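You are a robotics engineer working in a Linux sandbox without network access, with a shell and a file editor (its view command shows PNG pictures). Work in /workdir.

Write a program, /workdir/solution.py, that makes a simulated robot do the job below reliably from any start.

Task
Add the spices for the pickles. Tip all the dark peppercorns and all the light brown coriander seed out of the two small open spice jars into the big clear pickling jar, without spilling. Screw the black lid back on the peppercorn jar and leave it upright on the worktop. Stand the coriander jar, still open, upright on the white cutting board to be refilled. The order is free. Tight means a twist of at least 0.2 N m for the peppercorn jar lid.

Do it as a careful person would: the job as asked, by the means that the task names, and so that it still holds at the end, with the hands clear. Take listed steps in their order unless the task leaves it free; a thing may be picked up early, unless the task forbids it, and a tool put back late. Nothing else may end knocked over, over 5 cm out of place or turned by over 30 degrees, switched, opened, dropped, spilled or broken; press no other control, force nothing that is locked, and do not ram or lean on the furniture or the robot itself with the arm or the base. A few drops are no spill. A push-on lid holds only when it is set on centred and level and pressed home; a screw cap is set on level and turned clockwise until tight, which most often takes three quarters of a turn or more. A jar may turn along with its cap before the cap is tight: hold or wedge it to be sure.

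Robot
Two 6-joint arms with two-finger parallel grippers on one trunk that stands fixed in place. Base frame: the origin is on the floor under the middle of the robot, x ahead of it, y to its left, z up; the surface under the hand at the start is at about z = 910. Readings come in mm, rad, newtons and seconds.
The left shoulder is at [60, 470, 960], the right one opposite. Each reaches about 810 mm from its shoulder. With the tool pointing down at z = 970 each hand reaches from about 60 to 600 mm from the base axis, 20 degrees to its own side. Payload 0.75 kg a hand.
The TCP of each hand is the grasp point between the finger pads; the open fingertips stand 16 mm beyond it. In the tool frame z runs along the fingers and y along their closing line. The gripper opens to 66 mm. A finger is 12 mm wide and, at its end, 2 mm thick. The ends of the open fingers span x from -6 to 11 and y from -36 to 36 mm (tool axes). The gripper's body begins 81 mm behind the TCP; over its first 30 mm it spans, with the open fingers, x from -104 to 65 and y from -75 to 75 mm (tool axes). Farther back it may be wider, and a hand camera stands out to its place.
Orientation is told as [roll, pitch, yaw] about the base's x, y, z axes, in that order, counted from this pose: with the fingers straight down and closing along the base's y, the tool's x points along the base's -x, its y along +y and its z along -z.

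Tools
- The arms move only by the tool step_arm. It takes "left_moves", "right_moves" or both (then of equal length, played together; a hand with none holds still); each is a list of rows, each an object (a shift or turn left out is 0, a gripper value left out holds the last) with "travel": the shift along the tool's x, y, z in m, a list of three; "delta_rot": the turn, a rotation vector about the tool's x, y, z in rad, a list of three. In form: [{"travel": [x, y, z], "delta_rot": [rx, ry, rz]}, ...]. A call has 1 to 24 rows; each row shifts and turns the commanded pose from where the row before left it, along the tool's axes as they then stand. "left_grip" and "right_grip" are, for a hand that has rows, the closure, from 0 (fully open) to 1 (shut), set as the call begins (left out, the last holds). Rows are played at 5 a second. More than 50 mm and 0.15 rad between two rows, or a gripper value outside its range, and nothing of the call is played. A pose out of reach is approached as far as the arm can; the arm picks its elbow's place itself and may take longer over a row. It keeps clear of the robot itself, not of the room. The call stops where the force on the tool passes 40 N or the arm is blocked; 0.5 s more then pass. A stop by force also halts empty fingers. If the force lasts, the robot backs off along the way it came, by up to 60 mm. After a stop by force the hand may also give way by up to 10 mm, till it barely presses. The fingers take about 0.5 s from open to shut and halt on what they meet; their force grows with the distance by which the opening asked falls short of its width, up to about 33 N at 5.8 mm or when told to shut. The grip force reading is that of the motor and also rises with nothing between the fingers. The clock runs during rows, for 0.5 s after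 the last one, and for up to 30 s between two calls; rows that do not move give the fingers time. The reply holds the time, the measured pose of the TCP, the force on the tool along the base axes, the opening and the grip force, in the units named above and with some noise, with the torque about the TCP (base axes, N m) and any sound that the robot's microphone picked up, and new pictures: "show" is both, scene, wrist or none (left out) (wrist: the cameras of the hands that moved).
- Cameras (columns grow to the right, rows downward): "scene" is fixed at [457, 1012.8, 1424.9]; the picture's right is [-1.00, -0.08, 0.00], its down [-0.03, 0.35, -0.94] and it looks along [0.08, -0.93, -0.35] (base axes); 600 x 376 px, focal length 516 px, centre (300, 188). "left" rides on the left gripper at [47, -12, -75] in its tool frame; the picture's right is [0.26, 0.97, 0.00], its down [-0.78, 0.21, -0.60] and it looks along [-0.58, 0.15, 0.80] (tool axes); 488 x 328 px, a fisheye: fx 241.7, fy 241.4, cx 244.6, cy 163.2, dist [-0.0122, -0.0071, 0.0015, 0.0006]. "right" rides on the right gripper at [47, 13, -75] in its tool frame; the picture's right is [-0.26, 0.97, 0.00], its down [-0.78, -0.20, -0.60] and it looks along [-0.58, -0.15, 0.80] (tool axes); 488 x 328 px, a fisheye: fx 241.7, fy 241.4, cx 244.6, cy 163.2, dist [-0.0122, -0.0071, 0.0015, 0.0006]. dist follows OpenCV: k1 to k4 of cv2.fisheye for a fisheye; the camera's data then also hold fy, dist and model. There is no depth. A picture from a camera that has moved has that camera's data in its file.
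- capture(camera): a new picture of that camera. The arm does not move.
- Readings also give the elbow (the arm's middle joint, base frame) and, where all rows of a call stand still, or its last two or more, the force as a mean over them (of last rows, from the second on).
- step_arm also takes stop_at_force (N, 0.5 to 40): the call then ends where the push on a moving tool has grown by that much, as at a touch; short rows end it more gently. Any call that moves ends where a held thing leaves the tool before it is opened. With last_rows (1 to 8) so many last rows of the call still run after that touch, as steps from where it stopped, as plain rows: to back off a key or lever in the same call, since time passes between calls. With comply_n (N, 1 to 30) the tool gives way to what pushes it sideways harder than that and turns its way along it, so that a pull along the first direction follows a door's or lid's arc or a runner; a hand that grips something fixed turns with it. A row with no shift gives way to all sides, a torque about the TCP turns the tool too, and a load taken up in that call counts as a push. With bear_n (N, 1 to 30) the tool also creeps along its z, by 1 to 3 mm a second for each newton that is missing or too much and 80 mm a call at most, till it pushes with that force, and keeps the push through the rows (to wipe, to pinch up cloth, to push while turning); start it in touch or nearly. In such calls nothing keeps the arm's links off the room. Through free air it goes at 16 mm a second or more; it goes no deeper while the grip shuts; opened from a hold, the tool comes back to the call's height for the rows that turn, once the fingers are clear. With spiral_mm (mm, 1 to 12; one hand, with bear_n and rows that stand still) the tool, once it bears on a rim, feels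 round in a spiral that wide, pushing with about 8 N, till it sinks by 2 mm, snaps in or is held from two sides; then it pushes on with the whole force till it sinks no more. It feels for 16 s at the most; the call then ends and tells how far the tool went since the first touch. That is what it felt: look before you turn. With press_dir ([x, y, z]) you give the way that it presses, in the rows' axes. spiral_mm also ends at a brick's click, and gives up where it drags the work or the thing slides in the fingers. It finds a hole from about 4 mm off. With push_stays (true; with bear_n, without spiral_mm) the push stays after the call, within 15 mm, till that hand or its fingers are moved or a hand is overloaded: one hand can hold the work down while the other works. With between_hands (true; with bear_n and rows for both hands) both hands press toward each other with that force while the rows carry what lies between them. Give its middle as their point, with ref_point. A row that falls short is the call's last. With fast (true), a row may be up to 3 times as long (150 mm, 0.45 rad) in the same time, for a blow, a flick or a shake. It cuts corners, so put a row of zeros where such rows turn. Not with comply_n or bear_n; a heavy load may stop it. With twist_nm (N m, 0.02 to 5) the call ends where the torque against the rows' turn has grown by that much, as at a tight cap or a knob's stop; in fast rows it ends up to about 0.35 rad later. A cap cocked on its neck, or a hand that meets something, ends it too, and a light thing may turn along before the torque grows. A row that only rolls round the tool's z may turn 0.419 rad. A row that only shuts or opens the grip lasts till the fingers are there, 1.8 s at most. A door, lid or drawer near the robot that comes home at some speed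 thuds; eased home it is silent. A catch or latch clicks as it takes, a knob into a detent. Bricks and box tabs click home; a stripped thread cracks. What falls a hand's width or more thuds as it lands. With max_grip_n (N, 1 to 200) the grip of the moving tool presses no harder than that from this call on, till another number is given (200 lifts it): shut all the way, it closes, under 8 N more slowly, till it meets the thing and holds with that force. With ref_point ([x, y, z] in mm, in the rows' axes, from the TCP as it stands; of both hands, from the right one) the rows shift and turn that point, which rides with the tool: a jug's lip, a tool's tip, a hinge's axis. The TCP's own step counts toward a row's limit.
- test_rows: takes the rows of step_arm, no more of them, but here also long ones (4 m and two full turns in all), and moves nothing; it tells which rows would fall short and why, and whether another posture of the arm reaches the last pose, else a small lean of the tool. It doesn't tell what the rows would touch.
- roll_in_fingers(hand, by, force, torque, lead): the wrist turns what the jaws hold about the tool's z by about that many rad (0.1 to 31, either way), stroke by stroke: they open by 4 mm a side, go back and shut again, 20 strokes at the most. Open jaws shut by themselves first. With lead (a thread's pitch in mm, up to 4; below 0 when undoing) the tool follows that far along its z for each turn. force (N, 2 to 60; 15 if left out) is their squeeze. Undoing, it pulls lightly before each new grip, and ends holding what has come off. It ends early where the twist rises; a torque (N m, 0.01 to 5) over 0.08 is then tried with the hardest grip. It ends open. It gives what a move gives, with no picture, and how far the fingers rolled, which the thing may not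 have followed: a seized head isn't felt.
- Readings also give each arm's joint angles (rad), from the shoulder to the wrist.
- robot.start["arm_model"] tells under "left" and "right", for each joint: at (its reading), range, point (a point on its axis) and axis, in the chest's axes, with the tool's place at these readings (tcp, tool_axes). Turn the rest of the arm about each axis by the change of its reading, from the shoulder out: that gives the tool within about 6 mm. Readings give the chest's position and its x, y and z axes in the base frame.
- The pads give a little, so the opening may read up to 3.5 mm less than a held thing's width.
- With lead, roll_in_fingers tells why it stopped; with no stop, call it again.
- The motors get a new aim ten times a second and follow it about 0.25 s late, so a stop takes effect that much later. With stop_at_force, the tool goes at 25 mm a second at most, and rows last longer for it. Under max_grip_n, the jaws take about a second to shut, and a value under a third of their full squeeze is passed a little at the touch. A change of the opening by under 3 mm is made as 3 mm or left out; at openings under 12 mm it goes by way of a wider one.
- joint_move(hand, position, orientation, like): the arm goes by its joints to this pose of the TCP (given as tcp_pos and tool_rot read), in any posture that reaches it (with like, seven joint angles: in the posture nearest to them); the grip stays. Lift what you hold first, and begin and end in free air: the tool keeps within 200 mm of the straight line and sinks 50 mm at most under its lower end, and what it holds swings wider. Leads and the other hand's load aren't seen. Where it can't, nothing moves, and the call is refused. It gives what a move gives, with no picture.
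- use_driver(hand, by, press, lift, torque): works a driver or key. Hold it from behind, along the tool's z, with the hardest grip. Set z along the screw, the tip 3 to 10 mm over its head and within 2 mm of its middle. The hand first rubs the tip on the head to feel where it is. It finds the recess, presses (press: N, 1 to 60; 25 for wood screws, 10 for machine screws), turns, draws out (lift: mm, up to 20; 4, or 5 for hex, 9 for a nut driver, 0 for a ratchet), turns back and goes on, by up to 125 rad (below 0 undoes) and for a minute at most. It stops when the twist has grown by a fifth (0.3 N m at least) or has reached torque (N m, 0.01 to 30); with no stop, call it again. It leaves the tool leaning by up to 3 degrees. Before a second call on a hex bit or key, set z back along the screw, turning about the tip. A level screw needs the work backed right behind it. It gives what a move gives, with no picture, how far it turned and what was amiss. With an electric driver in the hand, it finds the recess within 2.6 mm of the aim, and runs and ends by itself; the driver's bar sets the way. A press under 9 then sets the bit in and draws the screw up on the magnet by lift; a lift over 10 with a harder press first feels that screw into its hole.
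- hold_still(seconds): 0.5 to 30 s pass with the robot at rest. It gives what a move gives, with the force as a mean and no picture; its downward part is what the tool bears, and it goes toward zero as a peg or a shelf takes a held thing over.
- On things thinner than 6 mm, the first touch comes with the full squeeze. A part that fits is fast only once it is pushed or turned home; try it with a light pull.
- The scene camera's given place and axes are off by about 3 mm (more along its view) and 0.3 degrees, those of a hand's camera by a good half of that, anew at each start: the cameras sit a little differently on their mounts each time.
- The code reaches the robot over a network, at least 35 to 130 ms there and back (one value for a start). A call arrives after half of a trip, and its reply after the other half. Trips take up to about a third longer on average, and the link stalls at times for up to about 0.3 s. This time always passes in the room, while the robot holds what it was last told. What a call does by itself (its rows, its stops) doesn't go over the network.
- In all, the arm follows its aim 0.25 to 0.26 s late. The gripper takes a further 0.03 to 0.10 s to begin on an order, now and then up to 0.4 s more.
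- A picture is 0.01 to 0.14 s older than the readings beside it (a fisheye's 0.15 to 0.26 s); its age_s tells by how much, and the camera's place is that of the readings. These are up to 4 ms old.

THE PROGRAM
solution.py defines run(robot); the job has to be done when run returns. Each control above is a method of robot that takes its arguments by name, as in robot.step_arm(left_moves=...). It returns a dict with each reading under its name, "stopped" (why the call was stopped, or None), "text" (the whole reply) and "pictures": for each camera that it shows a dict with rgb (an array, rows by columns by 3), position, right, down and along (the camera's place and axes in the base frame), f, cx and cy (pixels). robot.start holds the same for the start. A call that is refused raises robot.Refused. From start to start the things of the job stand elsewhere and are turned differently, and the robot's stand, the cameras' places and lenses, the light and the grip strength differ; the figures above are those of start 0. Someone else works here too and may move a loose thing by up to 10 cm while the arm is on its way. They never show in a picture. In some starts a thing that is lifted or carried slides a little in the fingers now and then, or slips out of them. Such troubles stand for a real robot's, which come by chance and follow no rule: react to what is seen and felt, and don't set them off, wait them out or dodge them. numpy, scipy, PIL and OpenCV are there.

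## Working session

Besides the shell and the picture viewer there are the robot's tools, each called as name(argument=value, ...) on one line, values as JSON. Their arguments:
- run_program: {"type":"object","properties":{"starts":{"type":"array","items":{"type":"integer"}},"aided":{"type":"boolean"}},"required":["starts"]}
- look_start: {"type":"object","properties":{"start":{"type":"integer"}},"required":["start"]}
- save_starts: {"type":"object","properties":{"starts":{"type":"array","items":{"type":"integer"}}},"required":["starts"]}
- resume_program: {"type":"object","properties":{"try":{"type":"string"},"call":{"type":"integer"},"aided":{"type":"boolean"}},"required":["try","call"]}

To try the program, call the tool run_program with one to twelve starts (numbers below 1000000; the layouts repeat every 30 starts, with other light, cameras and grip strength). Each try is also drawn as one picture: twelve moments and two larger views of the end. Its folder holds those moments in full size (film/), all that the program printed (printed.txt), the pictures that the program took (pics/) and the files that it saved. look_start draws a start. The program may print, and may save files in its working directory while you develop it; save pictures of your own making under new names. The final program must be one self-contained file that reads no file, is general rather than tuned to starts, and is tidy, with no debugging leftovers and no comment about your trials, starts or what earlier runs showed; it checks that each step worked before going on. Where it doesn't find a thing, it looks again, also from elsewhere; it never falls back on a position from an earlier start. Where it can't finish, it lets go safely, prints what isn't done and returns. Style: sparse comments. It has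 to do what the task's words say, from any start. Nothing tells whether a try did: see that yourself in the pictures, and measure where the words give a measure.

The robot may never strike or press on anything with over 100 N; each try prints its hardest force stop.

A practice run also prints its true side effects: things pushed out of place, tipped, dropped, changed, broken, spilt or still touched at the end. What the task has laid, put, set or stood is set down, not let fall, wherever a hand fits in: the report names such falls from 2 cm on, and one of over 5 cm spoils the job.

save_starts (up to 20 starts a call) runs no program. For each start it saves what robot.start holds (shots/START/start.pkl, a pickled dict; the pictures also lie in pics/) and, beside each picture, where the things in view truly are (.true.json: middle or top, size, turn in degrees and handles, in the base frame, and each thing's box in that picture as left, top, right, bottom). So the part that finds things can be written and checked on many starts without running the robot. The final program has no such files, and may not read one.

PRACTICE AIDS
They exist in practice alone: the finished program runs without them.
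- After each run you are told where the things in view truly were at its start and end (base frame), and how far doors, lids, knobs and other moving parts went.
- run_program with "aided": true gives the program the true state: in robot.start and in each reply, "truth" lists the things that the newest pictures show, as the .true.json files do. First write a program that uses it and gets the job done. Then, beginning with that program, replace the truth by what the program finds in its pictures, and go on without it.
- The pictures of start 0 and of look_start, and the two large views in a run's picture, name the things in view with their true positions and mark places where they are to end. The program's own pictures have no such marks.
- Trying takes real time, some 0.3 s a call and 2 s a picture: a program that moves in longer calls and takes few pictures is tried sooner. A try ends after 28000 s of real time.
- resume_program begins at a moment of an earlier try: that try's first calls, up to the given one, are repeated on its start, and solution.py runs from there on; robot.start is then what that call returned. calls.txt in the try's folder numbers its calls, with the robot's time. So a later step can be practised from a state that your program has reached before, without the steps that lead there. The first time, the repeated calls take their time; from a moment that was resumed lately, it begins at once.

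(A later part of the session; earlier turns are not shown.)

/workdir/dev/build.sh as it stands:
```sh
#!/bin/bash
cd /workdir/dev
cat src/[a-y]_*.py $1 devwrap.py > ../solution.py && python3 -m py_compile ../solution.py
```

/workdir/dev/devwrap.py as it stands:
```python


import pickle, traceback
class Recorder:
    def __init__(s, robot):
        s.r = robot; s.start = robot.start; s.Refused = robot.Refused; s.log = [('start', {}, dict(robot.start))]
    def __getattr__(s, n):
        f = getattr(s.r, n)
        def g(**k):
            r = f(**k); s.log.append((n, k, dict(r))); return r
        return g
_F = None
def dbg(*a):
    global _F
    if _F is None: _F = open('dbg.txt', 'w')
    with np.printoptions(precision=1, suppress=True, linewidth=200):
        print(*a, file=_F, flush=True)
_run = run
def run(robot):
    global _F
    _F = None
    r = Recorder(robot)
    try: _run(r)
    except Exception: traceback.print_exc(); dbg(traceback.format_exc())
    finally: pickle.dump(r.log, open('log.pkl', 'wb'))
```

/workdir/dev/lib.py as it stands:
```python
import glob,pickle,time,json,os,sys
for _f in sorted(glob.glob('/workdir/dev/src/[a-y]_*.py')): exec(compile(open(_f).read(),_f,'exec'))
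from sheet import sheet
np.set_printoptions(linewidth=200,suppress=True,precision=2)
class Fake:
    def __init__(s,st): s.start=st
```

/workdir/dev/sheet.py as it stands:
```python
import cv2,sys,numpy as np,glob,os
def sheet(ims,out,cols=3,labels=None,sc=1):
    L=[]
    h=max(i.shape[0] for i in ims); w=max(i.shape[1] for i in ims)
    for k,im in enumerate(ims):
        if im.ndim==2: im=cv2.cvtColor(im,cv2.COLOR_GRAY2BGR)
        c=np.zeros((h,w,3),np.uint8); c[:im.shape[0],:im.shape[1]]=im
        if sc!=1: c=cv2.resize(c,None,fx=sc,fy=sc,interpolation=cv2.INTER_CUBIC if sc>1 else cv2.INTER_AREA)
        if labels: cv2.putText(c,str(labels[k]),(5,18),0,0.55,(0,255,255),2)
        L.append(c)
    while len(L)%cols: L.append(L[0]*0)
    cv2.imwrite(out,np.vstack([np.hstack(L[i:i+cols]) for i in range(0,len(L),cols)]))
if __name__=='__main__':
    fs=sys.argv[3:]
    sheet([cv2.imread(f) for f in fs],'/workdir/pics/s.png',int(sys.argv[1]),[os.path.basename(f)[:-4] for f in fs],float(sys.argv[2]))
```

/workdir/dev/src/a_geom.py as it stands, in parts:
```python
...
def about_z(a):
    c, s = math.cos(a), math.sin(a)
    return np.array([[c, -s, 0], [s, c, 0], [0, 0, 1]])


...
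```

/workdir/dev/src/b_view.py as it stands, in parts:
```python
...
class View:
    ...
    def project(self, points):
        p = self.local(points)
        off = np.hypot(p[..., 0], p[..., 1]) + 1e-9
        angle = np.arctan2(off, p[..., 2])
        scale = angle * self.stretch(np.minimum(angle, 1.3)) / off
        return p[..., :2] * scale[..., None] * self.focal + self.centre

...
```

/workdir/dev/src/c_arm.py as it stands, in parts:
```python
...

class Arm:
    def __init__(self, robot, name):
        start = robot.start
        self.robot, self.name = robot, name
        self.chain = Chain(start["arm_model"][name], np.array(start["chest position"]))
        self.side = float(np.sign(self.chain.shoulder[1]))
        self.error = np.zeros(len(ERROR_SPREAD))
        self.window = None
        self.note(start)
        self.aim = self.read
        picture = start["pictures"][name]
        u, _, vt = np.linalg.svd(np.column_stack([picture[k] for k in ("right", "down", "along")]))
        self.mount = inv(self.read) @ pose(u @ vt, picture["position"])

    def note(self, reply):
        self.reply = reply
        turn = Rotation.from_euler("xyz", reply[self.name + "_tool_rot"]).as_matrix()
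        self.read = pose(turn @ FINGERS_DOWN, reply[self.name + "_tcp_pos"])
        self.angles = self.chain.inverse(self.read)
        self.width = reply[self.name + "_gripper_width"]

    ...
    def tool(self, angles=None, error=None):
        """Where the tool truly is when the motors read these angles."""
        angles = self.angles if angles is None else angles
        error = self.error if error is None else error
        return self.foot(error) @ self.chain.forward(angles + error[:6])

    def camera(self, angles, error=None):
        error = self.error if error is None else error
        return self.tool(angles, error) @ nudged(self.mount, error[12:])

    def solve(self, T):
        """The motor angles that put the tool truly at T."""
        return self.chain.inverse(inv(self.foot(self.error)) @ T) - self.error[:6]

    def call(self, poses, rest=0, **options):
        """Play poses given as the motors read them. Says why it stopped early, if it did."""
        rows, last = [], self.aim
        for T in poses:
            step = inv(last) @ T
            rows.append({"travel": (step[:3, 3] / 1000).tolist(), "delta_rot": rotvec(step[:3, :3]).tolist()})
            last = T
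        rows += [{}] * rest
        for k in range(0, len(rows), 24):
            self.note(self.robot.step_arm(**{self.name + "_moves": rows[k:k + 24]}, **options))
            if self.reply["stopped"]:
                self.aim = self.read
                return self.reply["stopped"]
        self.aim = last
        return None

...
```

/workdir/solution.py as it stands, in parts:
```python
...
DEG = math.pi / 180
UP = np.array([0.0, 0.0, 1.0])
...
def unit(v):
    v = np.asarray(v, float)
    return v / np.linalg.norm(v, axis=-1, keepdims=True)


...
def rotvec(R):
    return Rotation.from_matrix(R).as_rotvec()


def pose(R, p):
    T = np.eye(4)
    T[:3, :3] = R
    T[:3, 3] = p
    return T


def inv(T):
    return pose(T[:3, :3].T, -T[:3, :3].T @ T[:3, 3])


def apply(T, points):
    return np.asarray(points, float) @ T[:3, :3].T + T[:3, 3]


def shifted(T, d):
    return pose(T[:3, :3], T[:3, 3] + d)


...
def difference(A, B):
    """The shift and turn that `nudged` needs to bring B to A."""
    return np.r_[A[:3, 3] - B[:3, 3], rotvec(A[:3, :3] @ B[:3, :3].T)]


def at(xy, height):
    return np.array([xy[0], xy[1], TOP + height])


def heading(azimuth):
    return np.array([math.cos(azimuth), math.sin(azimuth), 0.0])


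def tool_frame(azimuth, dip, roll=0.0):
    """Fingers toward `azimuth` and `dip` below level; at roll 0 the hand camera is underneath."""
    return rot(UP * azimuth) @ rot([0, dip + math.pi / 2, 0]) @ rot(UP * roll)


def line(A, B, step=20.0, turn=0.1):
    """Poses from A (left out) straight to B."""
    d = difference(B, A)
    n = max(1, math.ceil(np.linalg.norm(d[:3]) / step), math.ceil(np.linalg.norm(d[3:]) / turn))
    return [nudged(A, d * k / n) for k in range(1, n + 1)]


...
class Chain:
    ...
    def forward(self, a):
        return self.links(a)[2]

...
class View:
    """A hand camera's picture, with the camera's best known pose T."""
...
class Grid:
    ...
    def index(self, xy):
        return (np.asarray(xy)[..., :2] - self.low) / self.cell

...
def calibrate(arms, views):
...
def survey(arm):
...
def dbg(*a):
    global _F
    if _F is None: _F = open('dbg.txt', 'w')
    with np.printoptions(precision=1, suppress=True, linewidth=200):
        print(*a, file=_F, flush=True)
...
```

```bash
cd /workdir/dev
python3 - <<'E'
s=open('src/c_arm.py').read()
s=s[:s.index('    def call(')]
s=s.replace('''        self.aim = self.read
''','''        self.forget_aim()
''').replace('''class Arm:''','''DROOP = np.array([0, 13, -4, 0, 5, 0]) / 1000   # how far each joint rests from its aim, rad
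STICK = np.array([2.5, 13, 6, 3, 4, 3]) / 1000  # and how far friction holds it back


class Arm:''')
s+='''
    def forget_aim(self):
        """After the robot has steered by itself, carry on from where the tool stands."""
        self.goal, self.aim = self.angles, self.read
        self.way, self.trim = np.zeros(6), DROOP.copy()

    def rows(self, path):
        """Rows through these motor angles, each aimed past its goal by the joints' friction."""
        rows = []
        for angles in path:
            change = angles - self.goal
            self.way = np.where(np.abs(change) > 4e-4, np.sign(change), self.way)
            self.goal = angles
            for T in line(self.aim, self.chain.forward(angles - DROOP + self.way * STICK + self.trim), 48, 0.145):
                step = inv(self.aim) @ T
                rows.append({"travel": (step[:3, 3] / 1000).tolist(),
                             "delta_rot": rotvec(step[:3, :3]).tolist()})
                self.aim = T
        return rows

    def play(self, rows, **options):
        """Says why the rows were stopped early, if they were."""
        for k in range(0, len(rows), 24):
            self.note(self.robot.step_arm(**{self.name + "_moves": rows[k:k + 24]}, **options))
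            if self.reply["stopped"]:
                self.forget_aim()
                return self.reply["stopped"]
        return None

    def follow(self, poses, **options):
        return self.play(self.rows([self.solve(T) for T in poses]), **options)

    def move(self, T, step=20.0, turn=0.1, **options):
        return self.follow(line(self.tool(self.goal), T, step, turn), **options)

    def swing(self, angles):
        return self.play(self.rows(sweep(self.goal, angles)))

    def settle(self, within=1.5, tries=6):
        """Correct the aim until the tool stands at its goal."""
        goal = self.goal
        for _ in range(tries):
            miss = goal - self.angles
            off = difference(self.tool(goal), self.tool())
            if np.linalg.norm(off[:3]) < within and np.linalg.norm(off[3:]) < within * 0.5 * DEG:
                break
            miss = np.where(np.abs(miss) > within * np.array([0.6, 0.6, 0.8, 2, 2, 3]) / 1000, miss, 0)
            self.trim = self.trim + miss
            self.goal = goal - miss
            if self.play(self.rows([goal])):
                break
        return float(np.linalg.norm(self.tool(goal)[:3, 3] - self.tool()[:3, 3]))

    def grip(self, closure, **options):
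        return self.play([{}] * 3, **{self.name + "_grip": closure}, **options)

    def look(self):
        self.play([{}], show="wrist")
        return View(self.reply["pictures"][self.name], self, self.angles)


def sweep(first, last):
    """Even steps of the joints."""
    n = max(1, math.ceil(np.linalg.norm((last - first) * [16, 16, 12, 9, 9, 8])))
    return np.linspace(first, last, n + 1)[1:]
'''
open('src/c_arm.py','w').write(s)
E
cat > exp4.py <<'E'

def truth(robot):
    return {t['name']:np.array(t['centre']) for t in robot.start['truth'] if 'centre' in t}
def run(robot):
    tr=truth(robot)
    arms=[Arm(robot,h) for h in('left','right')]
    views=[View(robot.start['pictures'][a.name],a,a.angles) for a in arms]
    for a in arms: views+=survey(a); dbg('home',difference(a.read,a.chain.forward(a.goal))*[1,1,1,57,57,57])
    dbg(calibrate(arms,views))
    pickle.dump([a.error for a in arms],open('err.pkl','wb'))
    a,b=arms
    def rep(tag,a=a): dbg(tag,len(robot.log)-1,a.reply['t'],difference(a.tool(),a.tool(a.goal))*[1,1,1,57,57,57],'q',np.degrees(a.angles),'trim',1000*a.trim,a.reply['left_wrist_force'],a.width,a.reply['stopped'])
    P=tr['peppercorn jar']; J=tr['pickling jar']
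    az=math.atan2(P[1]-470,P[0]-60)+0.4; dip=22*DEG; h=55
    G=pose(tool_frame(az,dip),at(P,h))
    pre=shifted(G,-70*G[:3,2])
    a.swing(a.solve(shifted(pre,[0,0,120]))); rep('swing')
    a.move(pre); rep('pre'); a.settle(); rep('settled'); a.look()
    b.swing(b.solve(pose(tool_frame(50*DEG,45*DEG,0),[330,-110,1220]))); b.look()
    a.move(G,step=10); rep('in'); a.settle(); rep('settled'); a.look()
    a.grip(1); rep('grip'); a.look()
    jar=inv(a.tool())@pose(np.eye(3),at(P,0))
    a.move(shifted(G,[0,0,250])); rep('lift'); a.look()
    az=math.atan2(J[1]-470,J[0]-60)+0.4
    def pour(roll,z):
        R=tool_frame(az,15*DEG,roll*DEG); u=R@jar[:3,2]
        low=-unit(UP-u*u[2]); side=unit(np.cross(heading(az),UP))*np.sign(roll)
        if abs(roll)<30: low=side
        lip=R@apply(jar,[0,0,93])+16*low
        return pose(R,at(J,z)-12*side-lip)
    sg=-np.sign(a.solve(pour(1,300))[5])
    a.move(pour(sg,300)); rep('over'); a.settle(); a.look(); b.look()
    for roll,z in((30,290),(50,275),(70,260),(80,250),(90,245),(100,240),(110,240),(120,240),(130,240),(140,240),(150,240),(165,245)):
        a.move(pour(sg*roll,z),turn=0.05); rep(roll); a.play([{}]*3); a.look(); b.look(); dbg(a.reply['text'].split('\n')[-1])
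    for roll,z in((120,245),(80,260),(40,290),(1,300)):
        a.move(pour(sg*roll,z))
    a.look(); b.look()
    a.move(shifted(G,[0,0,250])); a.move(shifted(G,[0,0,10])); a.settle(); rep('above'); a.move(shifted(G,[0,0,-2]),step=3); rep('down'); a.grip(0); a.move(pre); rep('out'); a.look()
E
./build.sh exp4.py
```

```text
(no output)
```

run_program(starts=[0], aided=true)

```text
start 0: the program ran to its end; ended at 202 s after 123 calls; force stops 0; side effects: none; picture: runs/006_start0/film.png
truly, at the start (base frame, mm): peppercorn jar middle [492.0, 271.0, 956.0], turned 98.0 degrees; pickling jar middle [494.0, 95.0, 1005.0], turned -160.0 degrees; coriander jar middle [398.0, -175.0, 956.0], turned -99.0 degrees; peppercorn jar lid middle [380.0, 170.0, 917.0], turned -90.0 degrees; pickling cucumber middle [610.0, -287.0, 934.0], turned -132.0 degrees; top drawer middle [509.0, 478.0, 784.0], slid to 0.0 (shut 0.0, open 475.0); jar lid middle [650.0, 390.0, 916.0], turned -90.0 degrees
truly, at the end (base frame, mm): peppercorn jar middle [494.0, 269.0, 956.0], turned 98.0 degrees; pickling jar middle [494.0, 95.0, 1005.0], turned -160.0 degrees; coriander jar middle [398.0, -175.0, 956.0], turned -99.0 degrees; cutting board top [699.0, -310.0, 920.0], turned -90.0 degrees; peppercorn jar lid middle [380.0, 170.0, 917.0], turned -90.0 degrees; jar lid middle [650.0, 390.0, 916.0], turned -90.0 degrees; coriander jar lid middle [355.0, -30.0, 917.0], turned -90.0 degrees; top drawer middle [509.0, 478.0, 784.0], slid to 0.0 (shut 0.0, open 475.0); pickling cucumber middle [586.0, -189.0, 935.0], turned -112.0 degrees; ramekin middle [795.0, 390.0, 933.0], turned -90.0 degrees; kitchen scale tare button middle [624.0, 615.0,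 929.0], slid to -0.0 (shut 0.0, open 2.0); pickling cucumber middle [617.0, -205.0, 934.0], turned -113.0 degrees; paper towel middle [663.0, -56.0, 910.0], its own corners [[561.0, 12.0, 910.0], [547.0, -97.0, 910.0], [765.0, -123.0, 910.0], [779.0, -14.0, 910.0]], 100% lying open; second drawer middle [509.0, 478.0, 639.0], slid to 0.0 (shut 0.0, open 475.0); wooden spoon middle [750.0, 505.0, 918.0], turned 0.0 degrees; pickling cucumber middle [610.0, -287.0, 934.0], turned -132.0 degrees
truly, parts that move: top drawer slides from 0 (shut) to 475 (open) mm: 0 at the start, 0 to 0 on the way, 0 at the end; kitchen scale tare button slides from 0 (shut) to 2 (open) mm: -0 at the start, -0 to -0 on the way, -0 at the end; second drawer slides from 0 (shut) to 475 (open) mm: 0 at the start, 0 to 0 on the way, 0 at the end
```

```bash
cd /workdir; d=$(ls -d runs/* | tail -1); echo $d; cut -c1-210 $d/dbg.txt | grep -v "^chest"; ls $d/pics/*.png | xargs -n1 basename | tr '\n' ' '
```

```text
runs/006_start0
home [-0.1 -1.2 -0.7 -0.1  0.1  0.2]
home [ 1.8  1.1 -0.9 -0.   0.1 -0.1]
0.19581099639379498
swing 40 103.9 [-0.5  0.  -2.7  0.4  0.3  0.3] q [-45.7  -5.3 110.7  71.2  42.5 -90.5] trim [ 0. 13. -4.  0.  5.  0.] [-0.2, -0.6, 6.0] 66.0 None
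pre 41 105.8 [ 0.1 -0.1 -1.5  0.5  0.1  0.1] q [ -45.6    6.8  124.6  100.9   41.6 -129.6] trim [ 0. 13. -4.  0.  5.  0.] [2.4, -0.2, 7.4] 66.0 None
settled 43 107.3 [ 0.3 -0.1 -0.1 -0.5 -0.1  0.3] q [ -45.6    6.6  124.6  101.2   41.6 -130.6] trim [-4.   2.6 -4.3 -3.9  8.2 -6.5] [3.0, 1.1, -9.6] 66.0 None
in 47 115.0 [-0.8 -0.9  2.1 -0.2  0.   0.4] q [ -37.5   18.   115.9  111.7   36.9 -137.2] trim [-4.   2.6 -4.3 -3.9  8.2 -6.5] [-10.6, 4.4, 2.6] 66.0 None
settled 53 119.5 [-1.2  0.3 -1.1  0.2  0.4  0.1] q [ -37.2   18.2  116.2  112.4   36.5 -137.4] trim [ 2.  -3.7 -2.5 -5.9  3.6  3.5] [-6.2, 7.3, 0.9] 66.0 None
grip 55 121.6 [-1.1 -0.8 -0.2  0.2  0.2  0.1] q [ -37.4   18.2  116.1  112.3   36.7 -137.3] trim [ 2.  -3.7 -2.5 -5.9  3.6  3.5] [-8.3, 6.4, 0.0] 45.9 None
lift 57 125.5 [-1.7 -0.6 -3.3  0.2  0.4  0.1] q [-37.4   2.   83.8  49.   44.1 -59.4] trim [ 2.  -3.7 -2.5 -5.9  3.6  3.5] [-6.2, 8.0, -9.4] 45.9 None
over 59 128.4 [-2.   1.3 -0.2  0.1  0.3  0.4] q [-47.4  16.7  78.6  66.7  31.2 -75.8] trim [ 2.  -3.7 -2.5 -5.9  3.6  3.5] [-10.0, 10.9, -4.8] 45.9 None
30 63 133.5 [ 1.2 -1.7 -3.5  0.4  0.1 -0.3] q [-44.8  16.9  78.7  65.6  28.  -44.8] trim [ 6.4  1.  -5.8  0.7 -9.2  3.5] [4.1, -7.5, -0.9] 45.9 None
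50 67 138.1 [ 2.8 -2.5 -5.   0.6 -0.  -0.3] q [-43.8  16.9  79.7  66.8  26.8 -25.8] trim [ 6.4  1.  -5.8  0.7 -9.2  3.5] [11.5, -13.8, 0.8] 45.9 None
70 71 142.7 [ 1.7 -2.1 -2.6  0.7 -0.3 -0.4] q [-43.4  16.7  80.   67.3  26.3  -6. ] trim [ 6.4  1.  -5.8  0.7 -9.2  3.5] [7.0, -9.3, -0.9] 45.9 None
80 75 146.7 [ 2.3 -0.2  0.1  0.4 -0.3 -0.2] q [-43.2  16.8  80.1  68.   26.1   3. ] trim [ 6.4  1.  -5.8  0.7 -9.2  3.5] [-3.0, 2.4, 1.3] 45.9 None
90 79 150.7 [ 1.6 -0.5 -0.1  0.3 -0.3 -0.1] q [-43.5  17.   79.6  67.5  26.6  13.4] trim [ 6.4  1.  -5.8  0.7 -9.2  3.5] [-10.3, 10.8, -5.5] 45.6 None
100 83 154.7 [ 1.  -0.2 -0.8  0.4 -0.2 -0.2] q [-43.8  17.2  79.2  67.   27.   23.9] trim [ 6.4  1.  -5.8  0.7 -9.2  3.5] [-8.9, 10.0, -5.6] 45.9 None
110 87 158.7 [ 0.9 -0.7 -1.1  0.3 -0.2 -0.1] q [-44.4  17.5  77.8  65.6  27.8  35.4] trim [ 6.4  1.  -5.8  0.7 -9.2  3.5] [-10.4, 10.8, -6.2] 45.6 None
120 91 162.7 [ 1.5 -1.   0.   0.3 -0.1 -0.1] q [-44.9  18.   76.   63.4  28.9  47.7] trim [ 6.4  1.  -5.8  0.7 -9.2  3.5] [-9.9, 11.7, -6.6] 45.9 None
130 95 166.7 [ 1.  -0.1 -1.2  0.3 -0.1 -0.2] q [-45.5  18.1  75.3  63.   29.6  58.3] trim [ 6.4  1.  -5.8  0.7 -9.2  3.5] [-9.4, 12.8, -6.5] 45.6 None
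140 99 170.7 [ 0.8 -0.6  0.1  0.3 -0.2 -0.2] q [-46.2  18.4  74.   62.   30.6  69.4] trim [ 6.4  1.  -5.8  0.7 -9.2  3.5] [-9.6, 12.9, -6.0] 45.6 None
150 103 174.7 [ 0.5 -0.6 -0.9 -0.  -0.2 -0.1] q [-47.   18.7  73.5  62.3  31.4  78.7] trim [ 6.4  1.  -5.8  0.7 -9.2  3.5] [-7.9, 12.3, -7.0] 45.9 None
165 107 179.1 [ 1.2 -0.8  0.1  0.3 -0.  -0.1] q [-47.8  19.1  71.2  60.   33.2  96.6] trim [ 6.4  1.  -5.8  0.7 -9.2  3.5] [-10.8, 14.3, -7.3] 45.6 None
above 119 197.3 [ 0.  -0.3 -1.   0.   0.2 -0.1] q [ -37.1   16.9  115.6  110.7   35.6 -135. ] trim [-2.   5.6 -5.8  0.7  7.3 -4.4] [2.2, 1.5, 5.2] 45.6 None
down 120 198.9 [ 0.1 -1.1  1.5  0.  -0.4 -0.2] q [ -37.3   18.5  116.3  114.1   37.1 -139. ] trim [-2.   5.6 -5.8  0.7  7.3 -4.4] [0.8, 2.3, 8.5] 45.6 None
out 122 201.6 [ 0.6 -0.2 -1.1  0.4  0.   0. ] q [ -45.5    6.8  124.6  101.1   41.5 -129.7] trim [-2.   5.6 -5.8  0.7  7.3 -4.4] [9.9, -7.9, -4.0] 65.7 None
000_left.png 000_right.png 000_scene.png 002_left.png 005_left.png 009_left.png 011_left.png 014_left.png 018_left.png 021_left.png 023_left.png 027_right.png 030_right.png 034_right.png 036_right.png 039_right.png 043_right.png 046_right.png 048_right.png 057_left.png 060_right.png 069_left.png 071_left.png 074_left.png 077_left.png 078_right.png 082_left.png 083_right.png 086_left.png 087_right.png 091_left.png 092_right.png 095_left.png 097_right.png 100_left.png 101_right.png 104_left.png 106_right.png 109_left.png 110_right.png 113_left.png 114_right.png 118_left.png 119_right.png 122_left.png 123_right.png 127_left.png 128_right.png 131_left.png 132_right.png 138_left.png 139_right.png 147_left.png 
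```

```bash
cd /workdir/runs/006_start0/pics; python3 /workdir/dev/sheet.py 4 0.95 057_left.png 071_left.png 077_left.png 086_left.png 095_left.png 100_left.png 104_left.png 109_left.png 113_left.png 118_left.png 122_left.png 131_left.png 096_right.png 2>/dev/null || python3 /workdir/dev/sheet.py 4 0.95 057_left.png 071_left.png 077_left.png 086_left.png 095_left.png 100_left.png 104_left.png 109_left.png 113_left.png 118_left.png 122_left.png 131_left.png 138_left.png 078_right.png 106_right.png 128_right.png
```

```text
(no output)
```

View /workdir/pics/s.png

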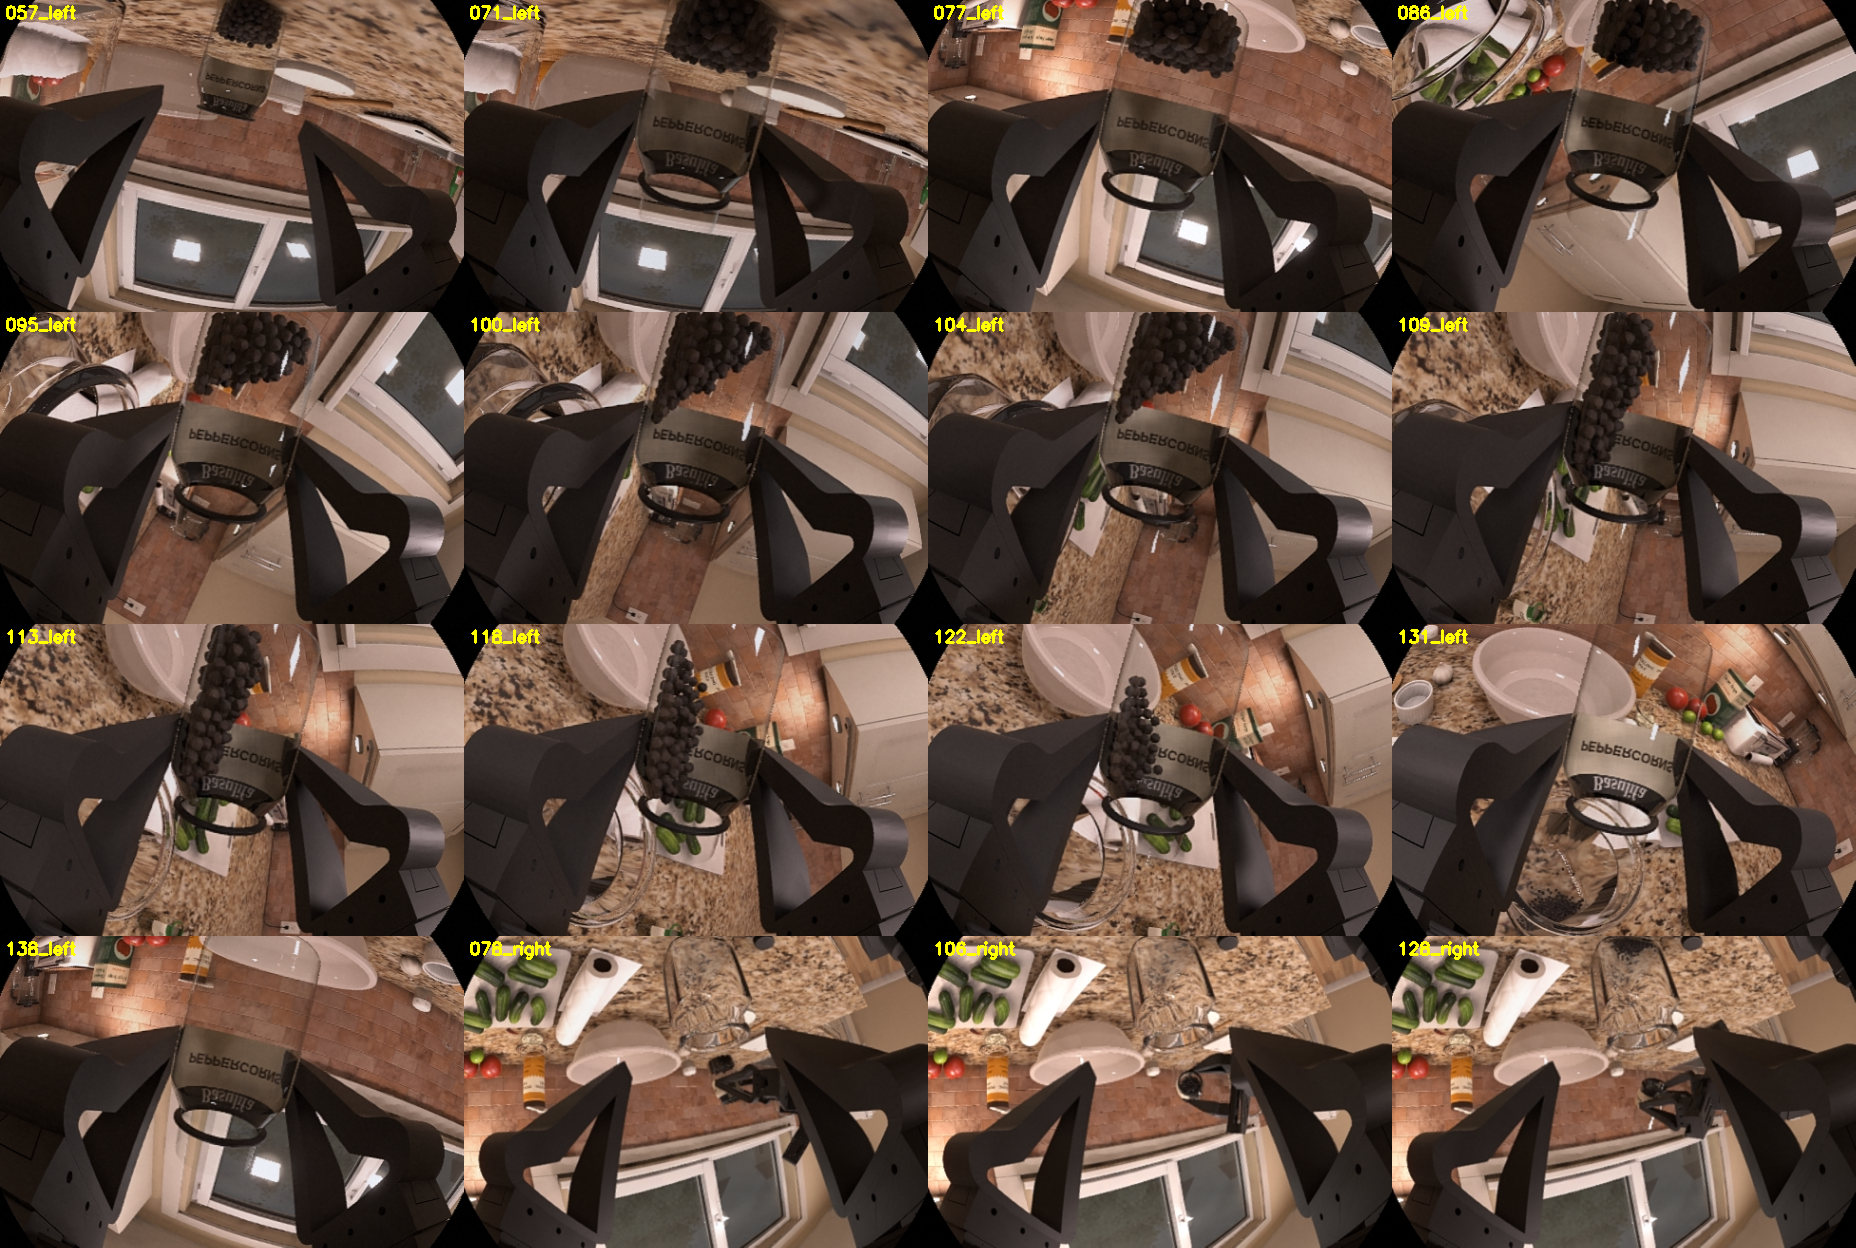

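```bash
cd /workdir/dev; cat >> lib.py <<'E'
def load(run,calib=True):
    L=pickle.load(open(f'/workdir/runs/{run}/log.pkl','rb')); st=L[0][2]
    arms=[Arm(Fake(st),h) for h in('left','right')]
    V=[]
    for k,(n,kw,r) in enumerate(L):
        for a in arms:
            if a.name in r.get('pictures',{}):
                a.note(r); v=View(r['pictures'][a.name],a,a.angles); v.call=k; v.truth=r.get('truth'); v.width=a.width; V.append(v)
    cache=f'/workdir/runs/{run}/cal.pkl'
    if os.path.exists(cache):
        c=pickle.load(open(cache,'rb'))
        for a,(e,w) in zip(arms,c[0]): a.error,a.window=e,w
        for v,T in zip(V,c[1]): v.T=T
    else:
        calibrate(arms,V[:18]); pickle.dump(([(a.error,a.window) for a in arms],[v.T for v in V[:18]]),open(cache,'wb'))
    for v in V[18:]: v.T=v.arm.camera(v.angles)
    return L,arms,V
def circ(c,r,n=60):
    t=np.linspace(0,2*np.pi,n); return np.asarray(c)+r*np.c_[np.cos(t),np.sin(t),0*t]
def crop(v,curves,size=400,gamma=0.6,pad=1.3):
    px=[v.project(c) for c in curves]; A=np.vstack(px); c=(A.max(0)+A.min(0))/2; s=size/(pad*(A.max(0)-A.min(0)).max())
    M=np.array([[s,0,size/2-s*c[0]],[0,s,size/2-s*c[1]]]); im=cv2.warpAffine(v.rgb,M,(size,size),flags=cv2.INTER_CUBIC)
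    im=(255*(im/255.)**gamma).astype(np.uint8)[...,::-1].copy()
    for p in px:
        for q in (p*s+M[:,2]): cv2.circle(im,(int(round(q[0])),int(round(q[1]))),1,(0,255,0),-1)
    return im
E
cat > t9.py <<'E'
exec(open('lib.py').read())
L,arms,V=load('006_start0')
print([(k,v.call,v.arm.name[0]) for k,v in enumerate(V)][18:])
P=[492,271];J=[494,95]
cv=[circ(at(P,h),r,30) for h,r in((0,24),(70,24),(82,18),(93,18))]
ims=[crop(V[k],cv,500) for k in (18,20,21)]
cj=[circ(at(J,h),r,40) for h,r in((190,52),(150,62))]
c=np.radians(-160); sq=np.array([[x,y,0] for x,y in [(t,s*62.5) for t in np.linspace(-62,62,12) for s in(1,-1)]+[(s*62.5,t) for t in np.linspace(-62,62,12) for s in(1,-1)]])@about_z(c).T
cj=[cj[0],sq+at(J,0),sq+at(J,150)]
ims+=[crop(V[k],cj,500,0.8,1.1) for k in (4,5,13)]
sheet(ims,'../pics/s.png',3)
E
python3 t9.py
```

```text
[(18, 44, 'l'), (19, 46, 'r'), (20, 54, 'l'), (21, 56, 'l'), (22, 58, 'l'), (23, 61, 'l'), (24, 62, 'r'), (25, 65, 'l'), (26, 66, 'r'), (27, 69, 'l'), (28, 70, 'r'), (29, 73, 'l'), (30, 74, 'r'), (31, 77, 'l'), (32, 78, 'r'), (33, 81, 'l'), (34, 82, 'r'), (35, 85, 'l'), (36, 86, 'r'), (37, 89, 'l'), (38, 90, 'r'), (39, 93, 'l'), (40, 94, 'r'), (41, 97, 'l'), (42, 98, 'r'), (43, 101, 'l'), (44, 102, 'r'), (45, 105, 'l'), (46, 106, 'r'), (47, 109, 'l'), (48, 110, 'r'), (49, 115, 'l'), (50, 116, 'r'), (51, 123, 'l')]
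```

View /workdir/pics/s.png

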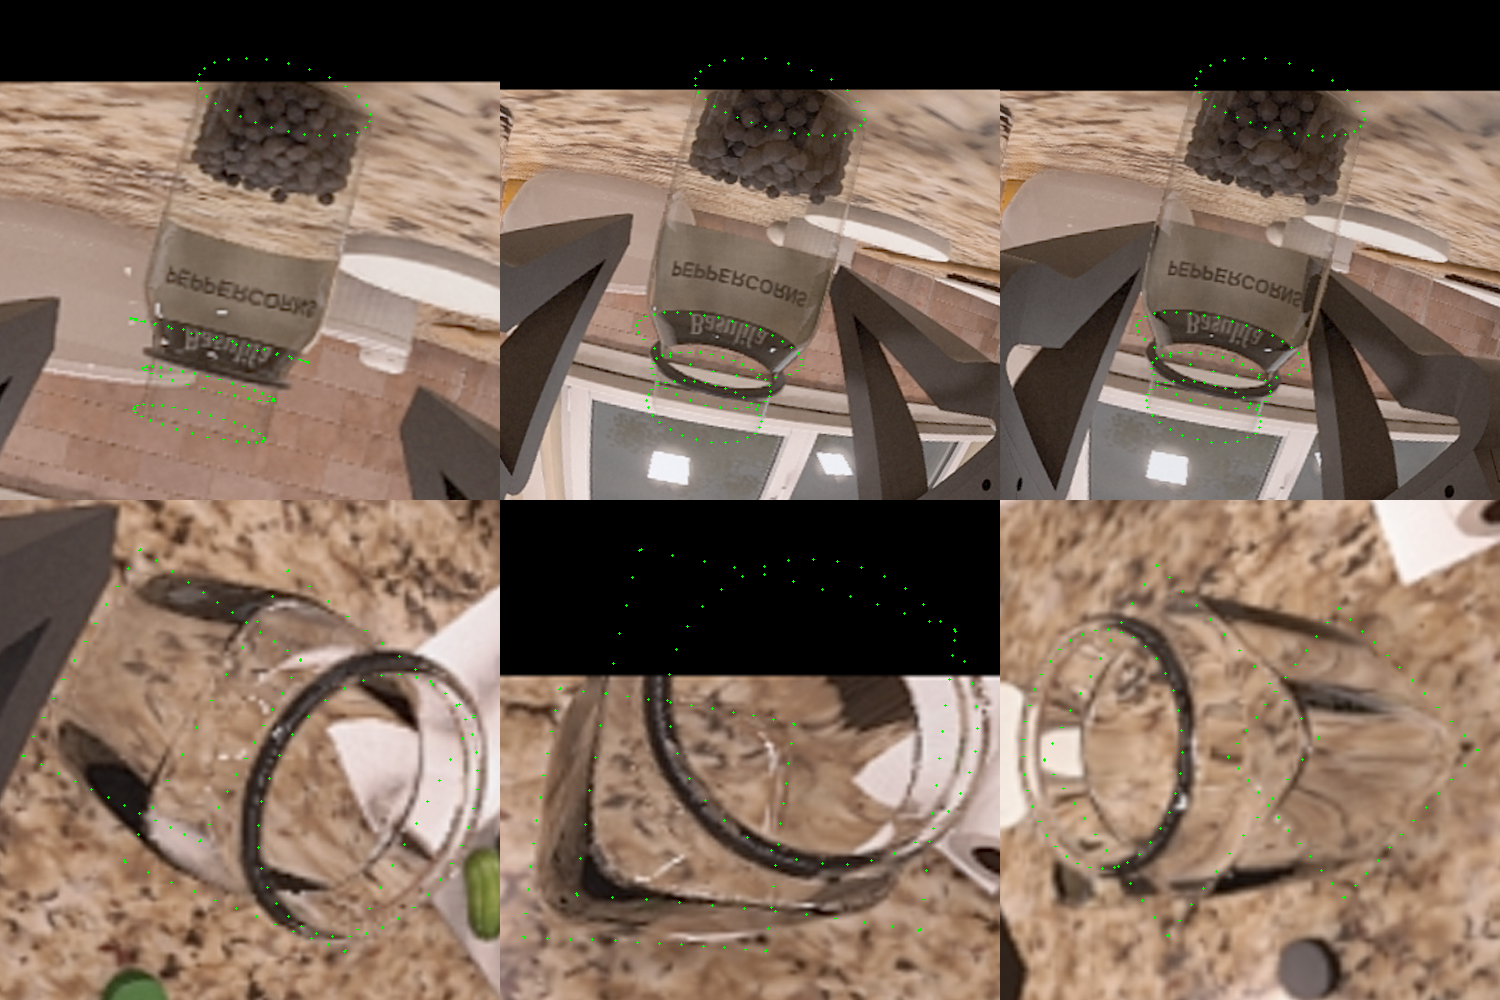

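```bash
cd /workdir; ls; ls dev dev/src runs; cat dev/build.sh; cat dev/devwrap.py; cat dev/lib.py; cat dev/sheet.py
```

```text
__pycache__
dev
mont.py
pics
runs
shots
solution.py
start0
tab.py
dev:
build.sh
cal.pkl
devwrap.py
exp1.py
exp2.py
exp3.py
exp4.py
kin.py
lib.py
sheet.py
src
t1.py
t2.py
t3.py
t4.py
t5.py
t6.py
t7.py
t8.py
t9.py
v.pkl
vis0.py

dev/src:
a_geom.py
b_view.py
c_arm.py
e_job.py

runs:
003_start0
004_start0
004_start1
004_start2
005_start0
006_start0
#!/bin/bash
cd /workdir/dev
cat src/[a-y]_*.py $1 devwrap.py > ../solution.py && python3 -m py_compile ../solution.py


import pickle, traceback
class Recorder:
    def __init__(s, robot):
        s.r = robot; s.start = robot.start; s.Refused = robot.Refused; s.log = [('start', {}, dict(robot.start))]
    def __getattr__(s, n):
        f = getattr(s.r, n)
        def g(**k):
            r = f(**k); s.log.append((n, k, dict(r))); return r
        return g
_F = None
def dbg(*a):
    global _F
    if _F is None: _F = open('dbg.txt', 'w')
    with np.printoptions(precision=1, suppress=True, linewidth=200):
        print(*a, file=_F, flush=True)
_run = run
def run(robot):
    global _F
    _F = None
    r = Recorder(robot)
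    try: _run(r)
    except Exception: traceback.print_exc(); dbg(traceback.format_exc())
    finally: pickle.dump(r.log, open('log.pkl', 'wb'))
import glob,pickle,time,json,os,sys
for _f in sorted(glob.glob('/workdir/dev/src/[a-y]_*.py')): exec(compile(open(_f).read(),_f,'exec'))
from sheet import sheet
np.set_printoptions(linewidth=200,suppress=True,precision=2)
class Fake:
    def __init__(s,st): s.start=st
def load(run,calib=True):
    L=pickle.load(open(f'/workdir/runs/{run}/log.pkl','rb')); st=L[0][2]
    arms=[Arm(Fake(st),h) for h in('left','right')]
    V=[]
    for k,(n,kw,r) in enumerate(L):
        for a in arms:
            if a.name in r.get('pictures',{}):
                a.note(r); v=View(r['pictures'][a.name],a,a.angles); v.call=k; v.truth=r.get('truth'); v.width=a.width; V.append(v)
    cache=f'/workdir/runs/{run}/cal.pkl'
    if os.path.exists(cache):
        c=pickle.load(open(cache,'rb'))
        for a,(e,w) in zip(arms,c[0]): a.error,a.window=e,w
        for v,T in zip(V,c[1]): v.T=T
    else:
        calibrate(arms,V[:18]); pickle.dump(([(a.error,a.window) for a in arms],[v.T for v in V[:18]]),open(cache,'wb'))
    for v in V[18:]: v.T=v.arm.camera(v.angles)
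    return L,arms,V
def circ(c,r,n=60):
    t=np.linspace(0,2*np.pi,n); return np.asarray(c)+r*np.c_[np.cos(t),np.sin(t),0*t]
def crop(v,curves,size=400,gamma=0.6,pad=1.3):
    px=[v.project(c) for c in curves]; A=np.vstack(px); c=(A.max(0)+A.min(0))/2; s=size/(pad*(A.max(0)-A.min(0)).max())
    M=np.array([[s,0,size/2-s*c[0]],[0,s,size/2-s*c[1]]]); im=cv2.warpAffine(v.rgb,M,(size,size),flags=cv2.INTER_CUBIC)
    im=(255*(im/255.)**gamma).astype(np.uint8)[...,::-1].copy()
    for p in px:
        for q in (p*s+M[:,2]): cv2.circle(im,(int(round(q[0])),int(round(q[1]))),1,(0,255,0),-1)
    return im
import cv2,sys,numpy as np,glob,os
def sheet(ims,out,cols=3,labels=None,sc=1):
    L=[]
    h=max(i.shape[0] for i in ims); w=max(i.shape[1] for i in ims)
    for k,im in enumerate(ims):
        if im.ndim==2: im=cv2.cvtColor(im,cv2.COLOR_GRAY2BGR)
        c=np.zeros((h,w,3),np.uint8); c[:im.shape[0],:im.shape[1]]=im
        if sc!=1: c=cv2.resize(c,None,fx=sc,fy=sc,interpolation=cv2.INTER_CUBIC if sc>1 else cv2.INTER_AREA)
        if labels: cv2.putText(c,str(labels[k]),(5,18),0,0.55,(0,255,255),2)
        L.append(c)
    while len(L)%cols: L.append(L[0]*0)
    cv2.imwrite(out,np.vstack([np.hstack(L[i:i+cols]) for i in range(0,len(L),cols)]))
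if __name__=='__main__':
    fs=sys.argv[3:]
    sheet([cv2.imread(f) for f in fs],'/workdir/pics/s.png',int(sys.argv[1]),[os.path.basename(f)[:-4] for f in fs],float(sys.argv[2]))
```

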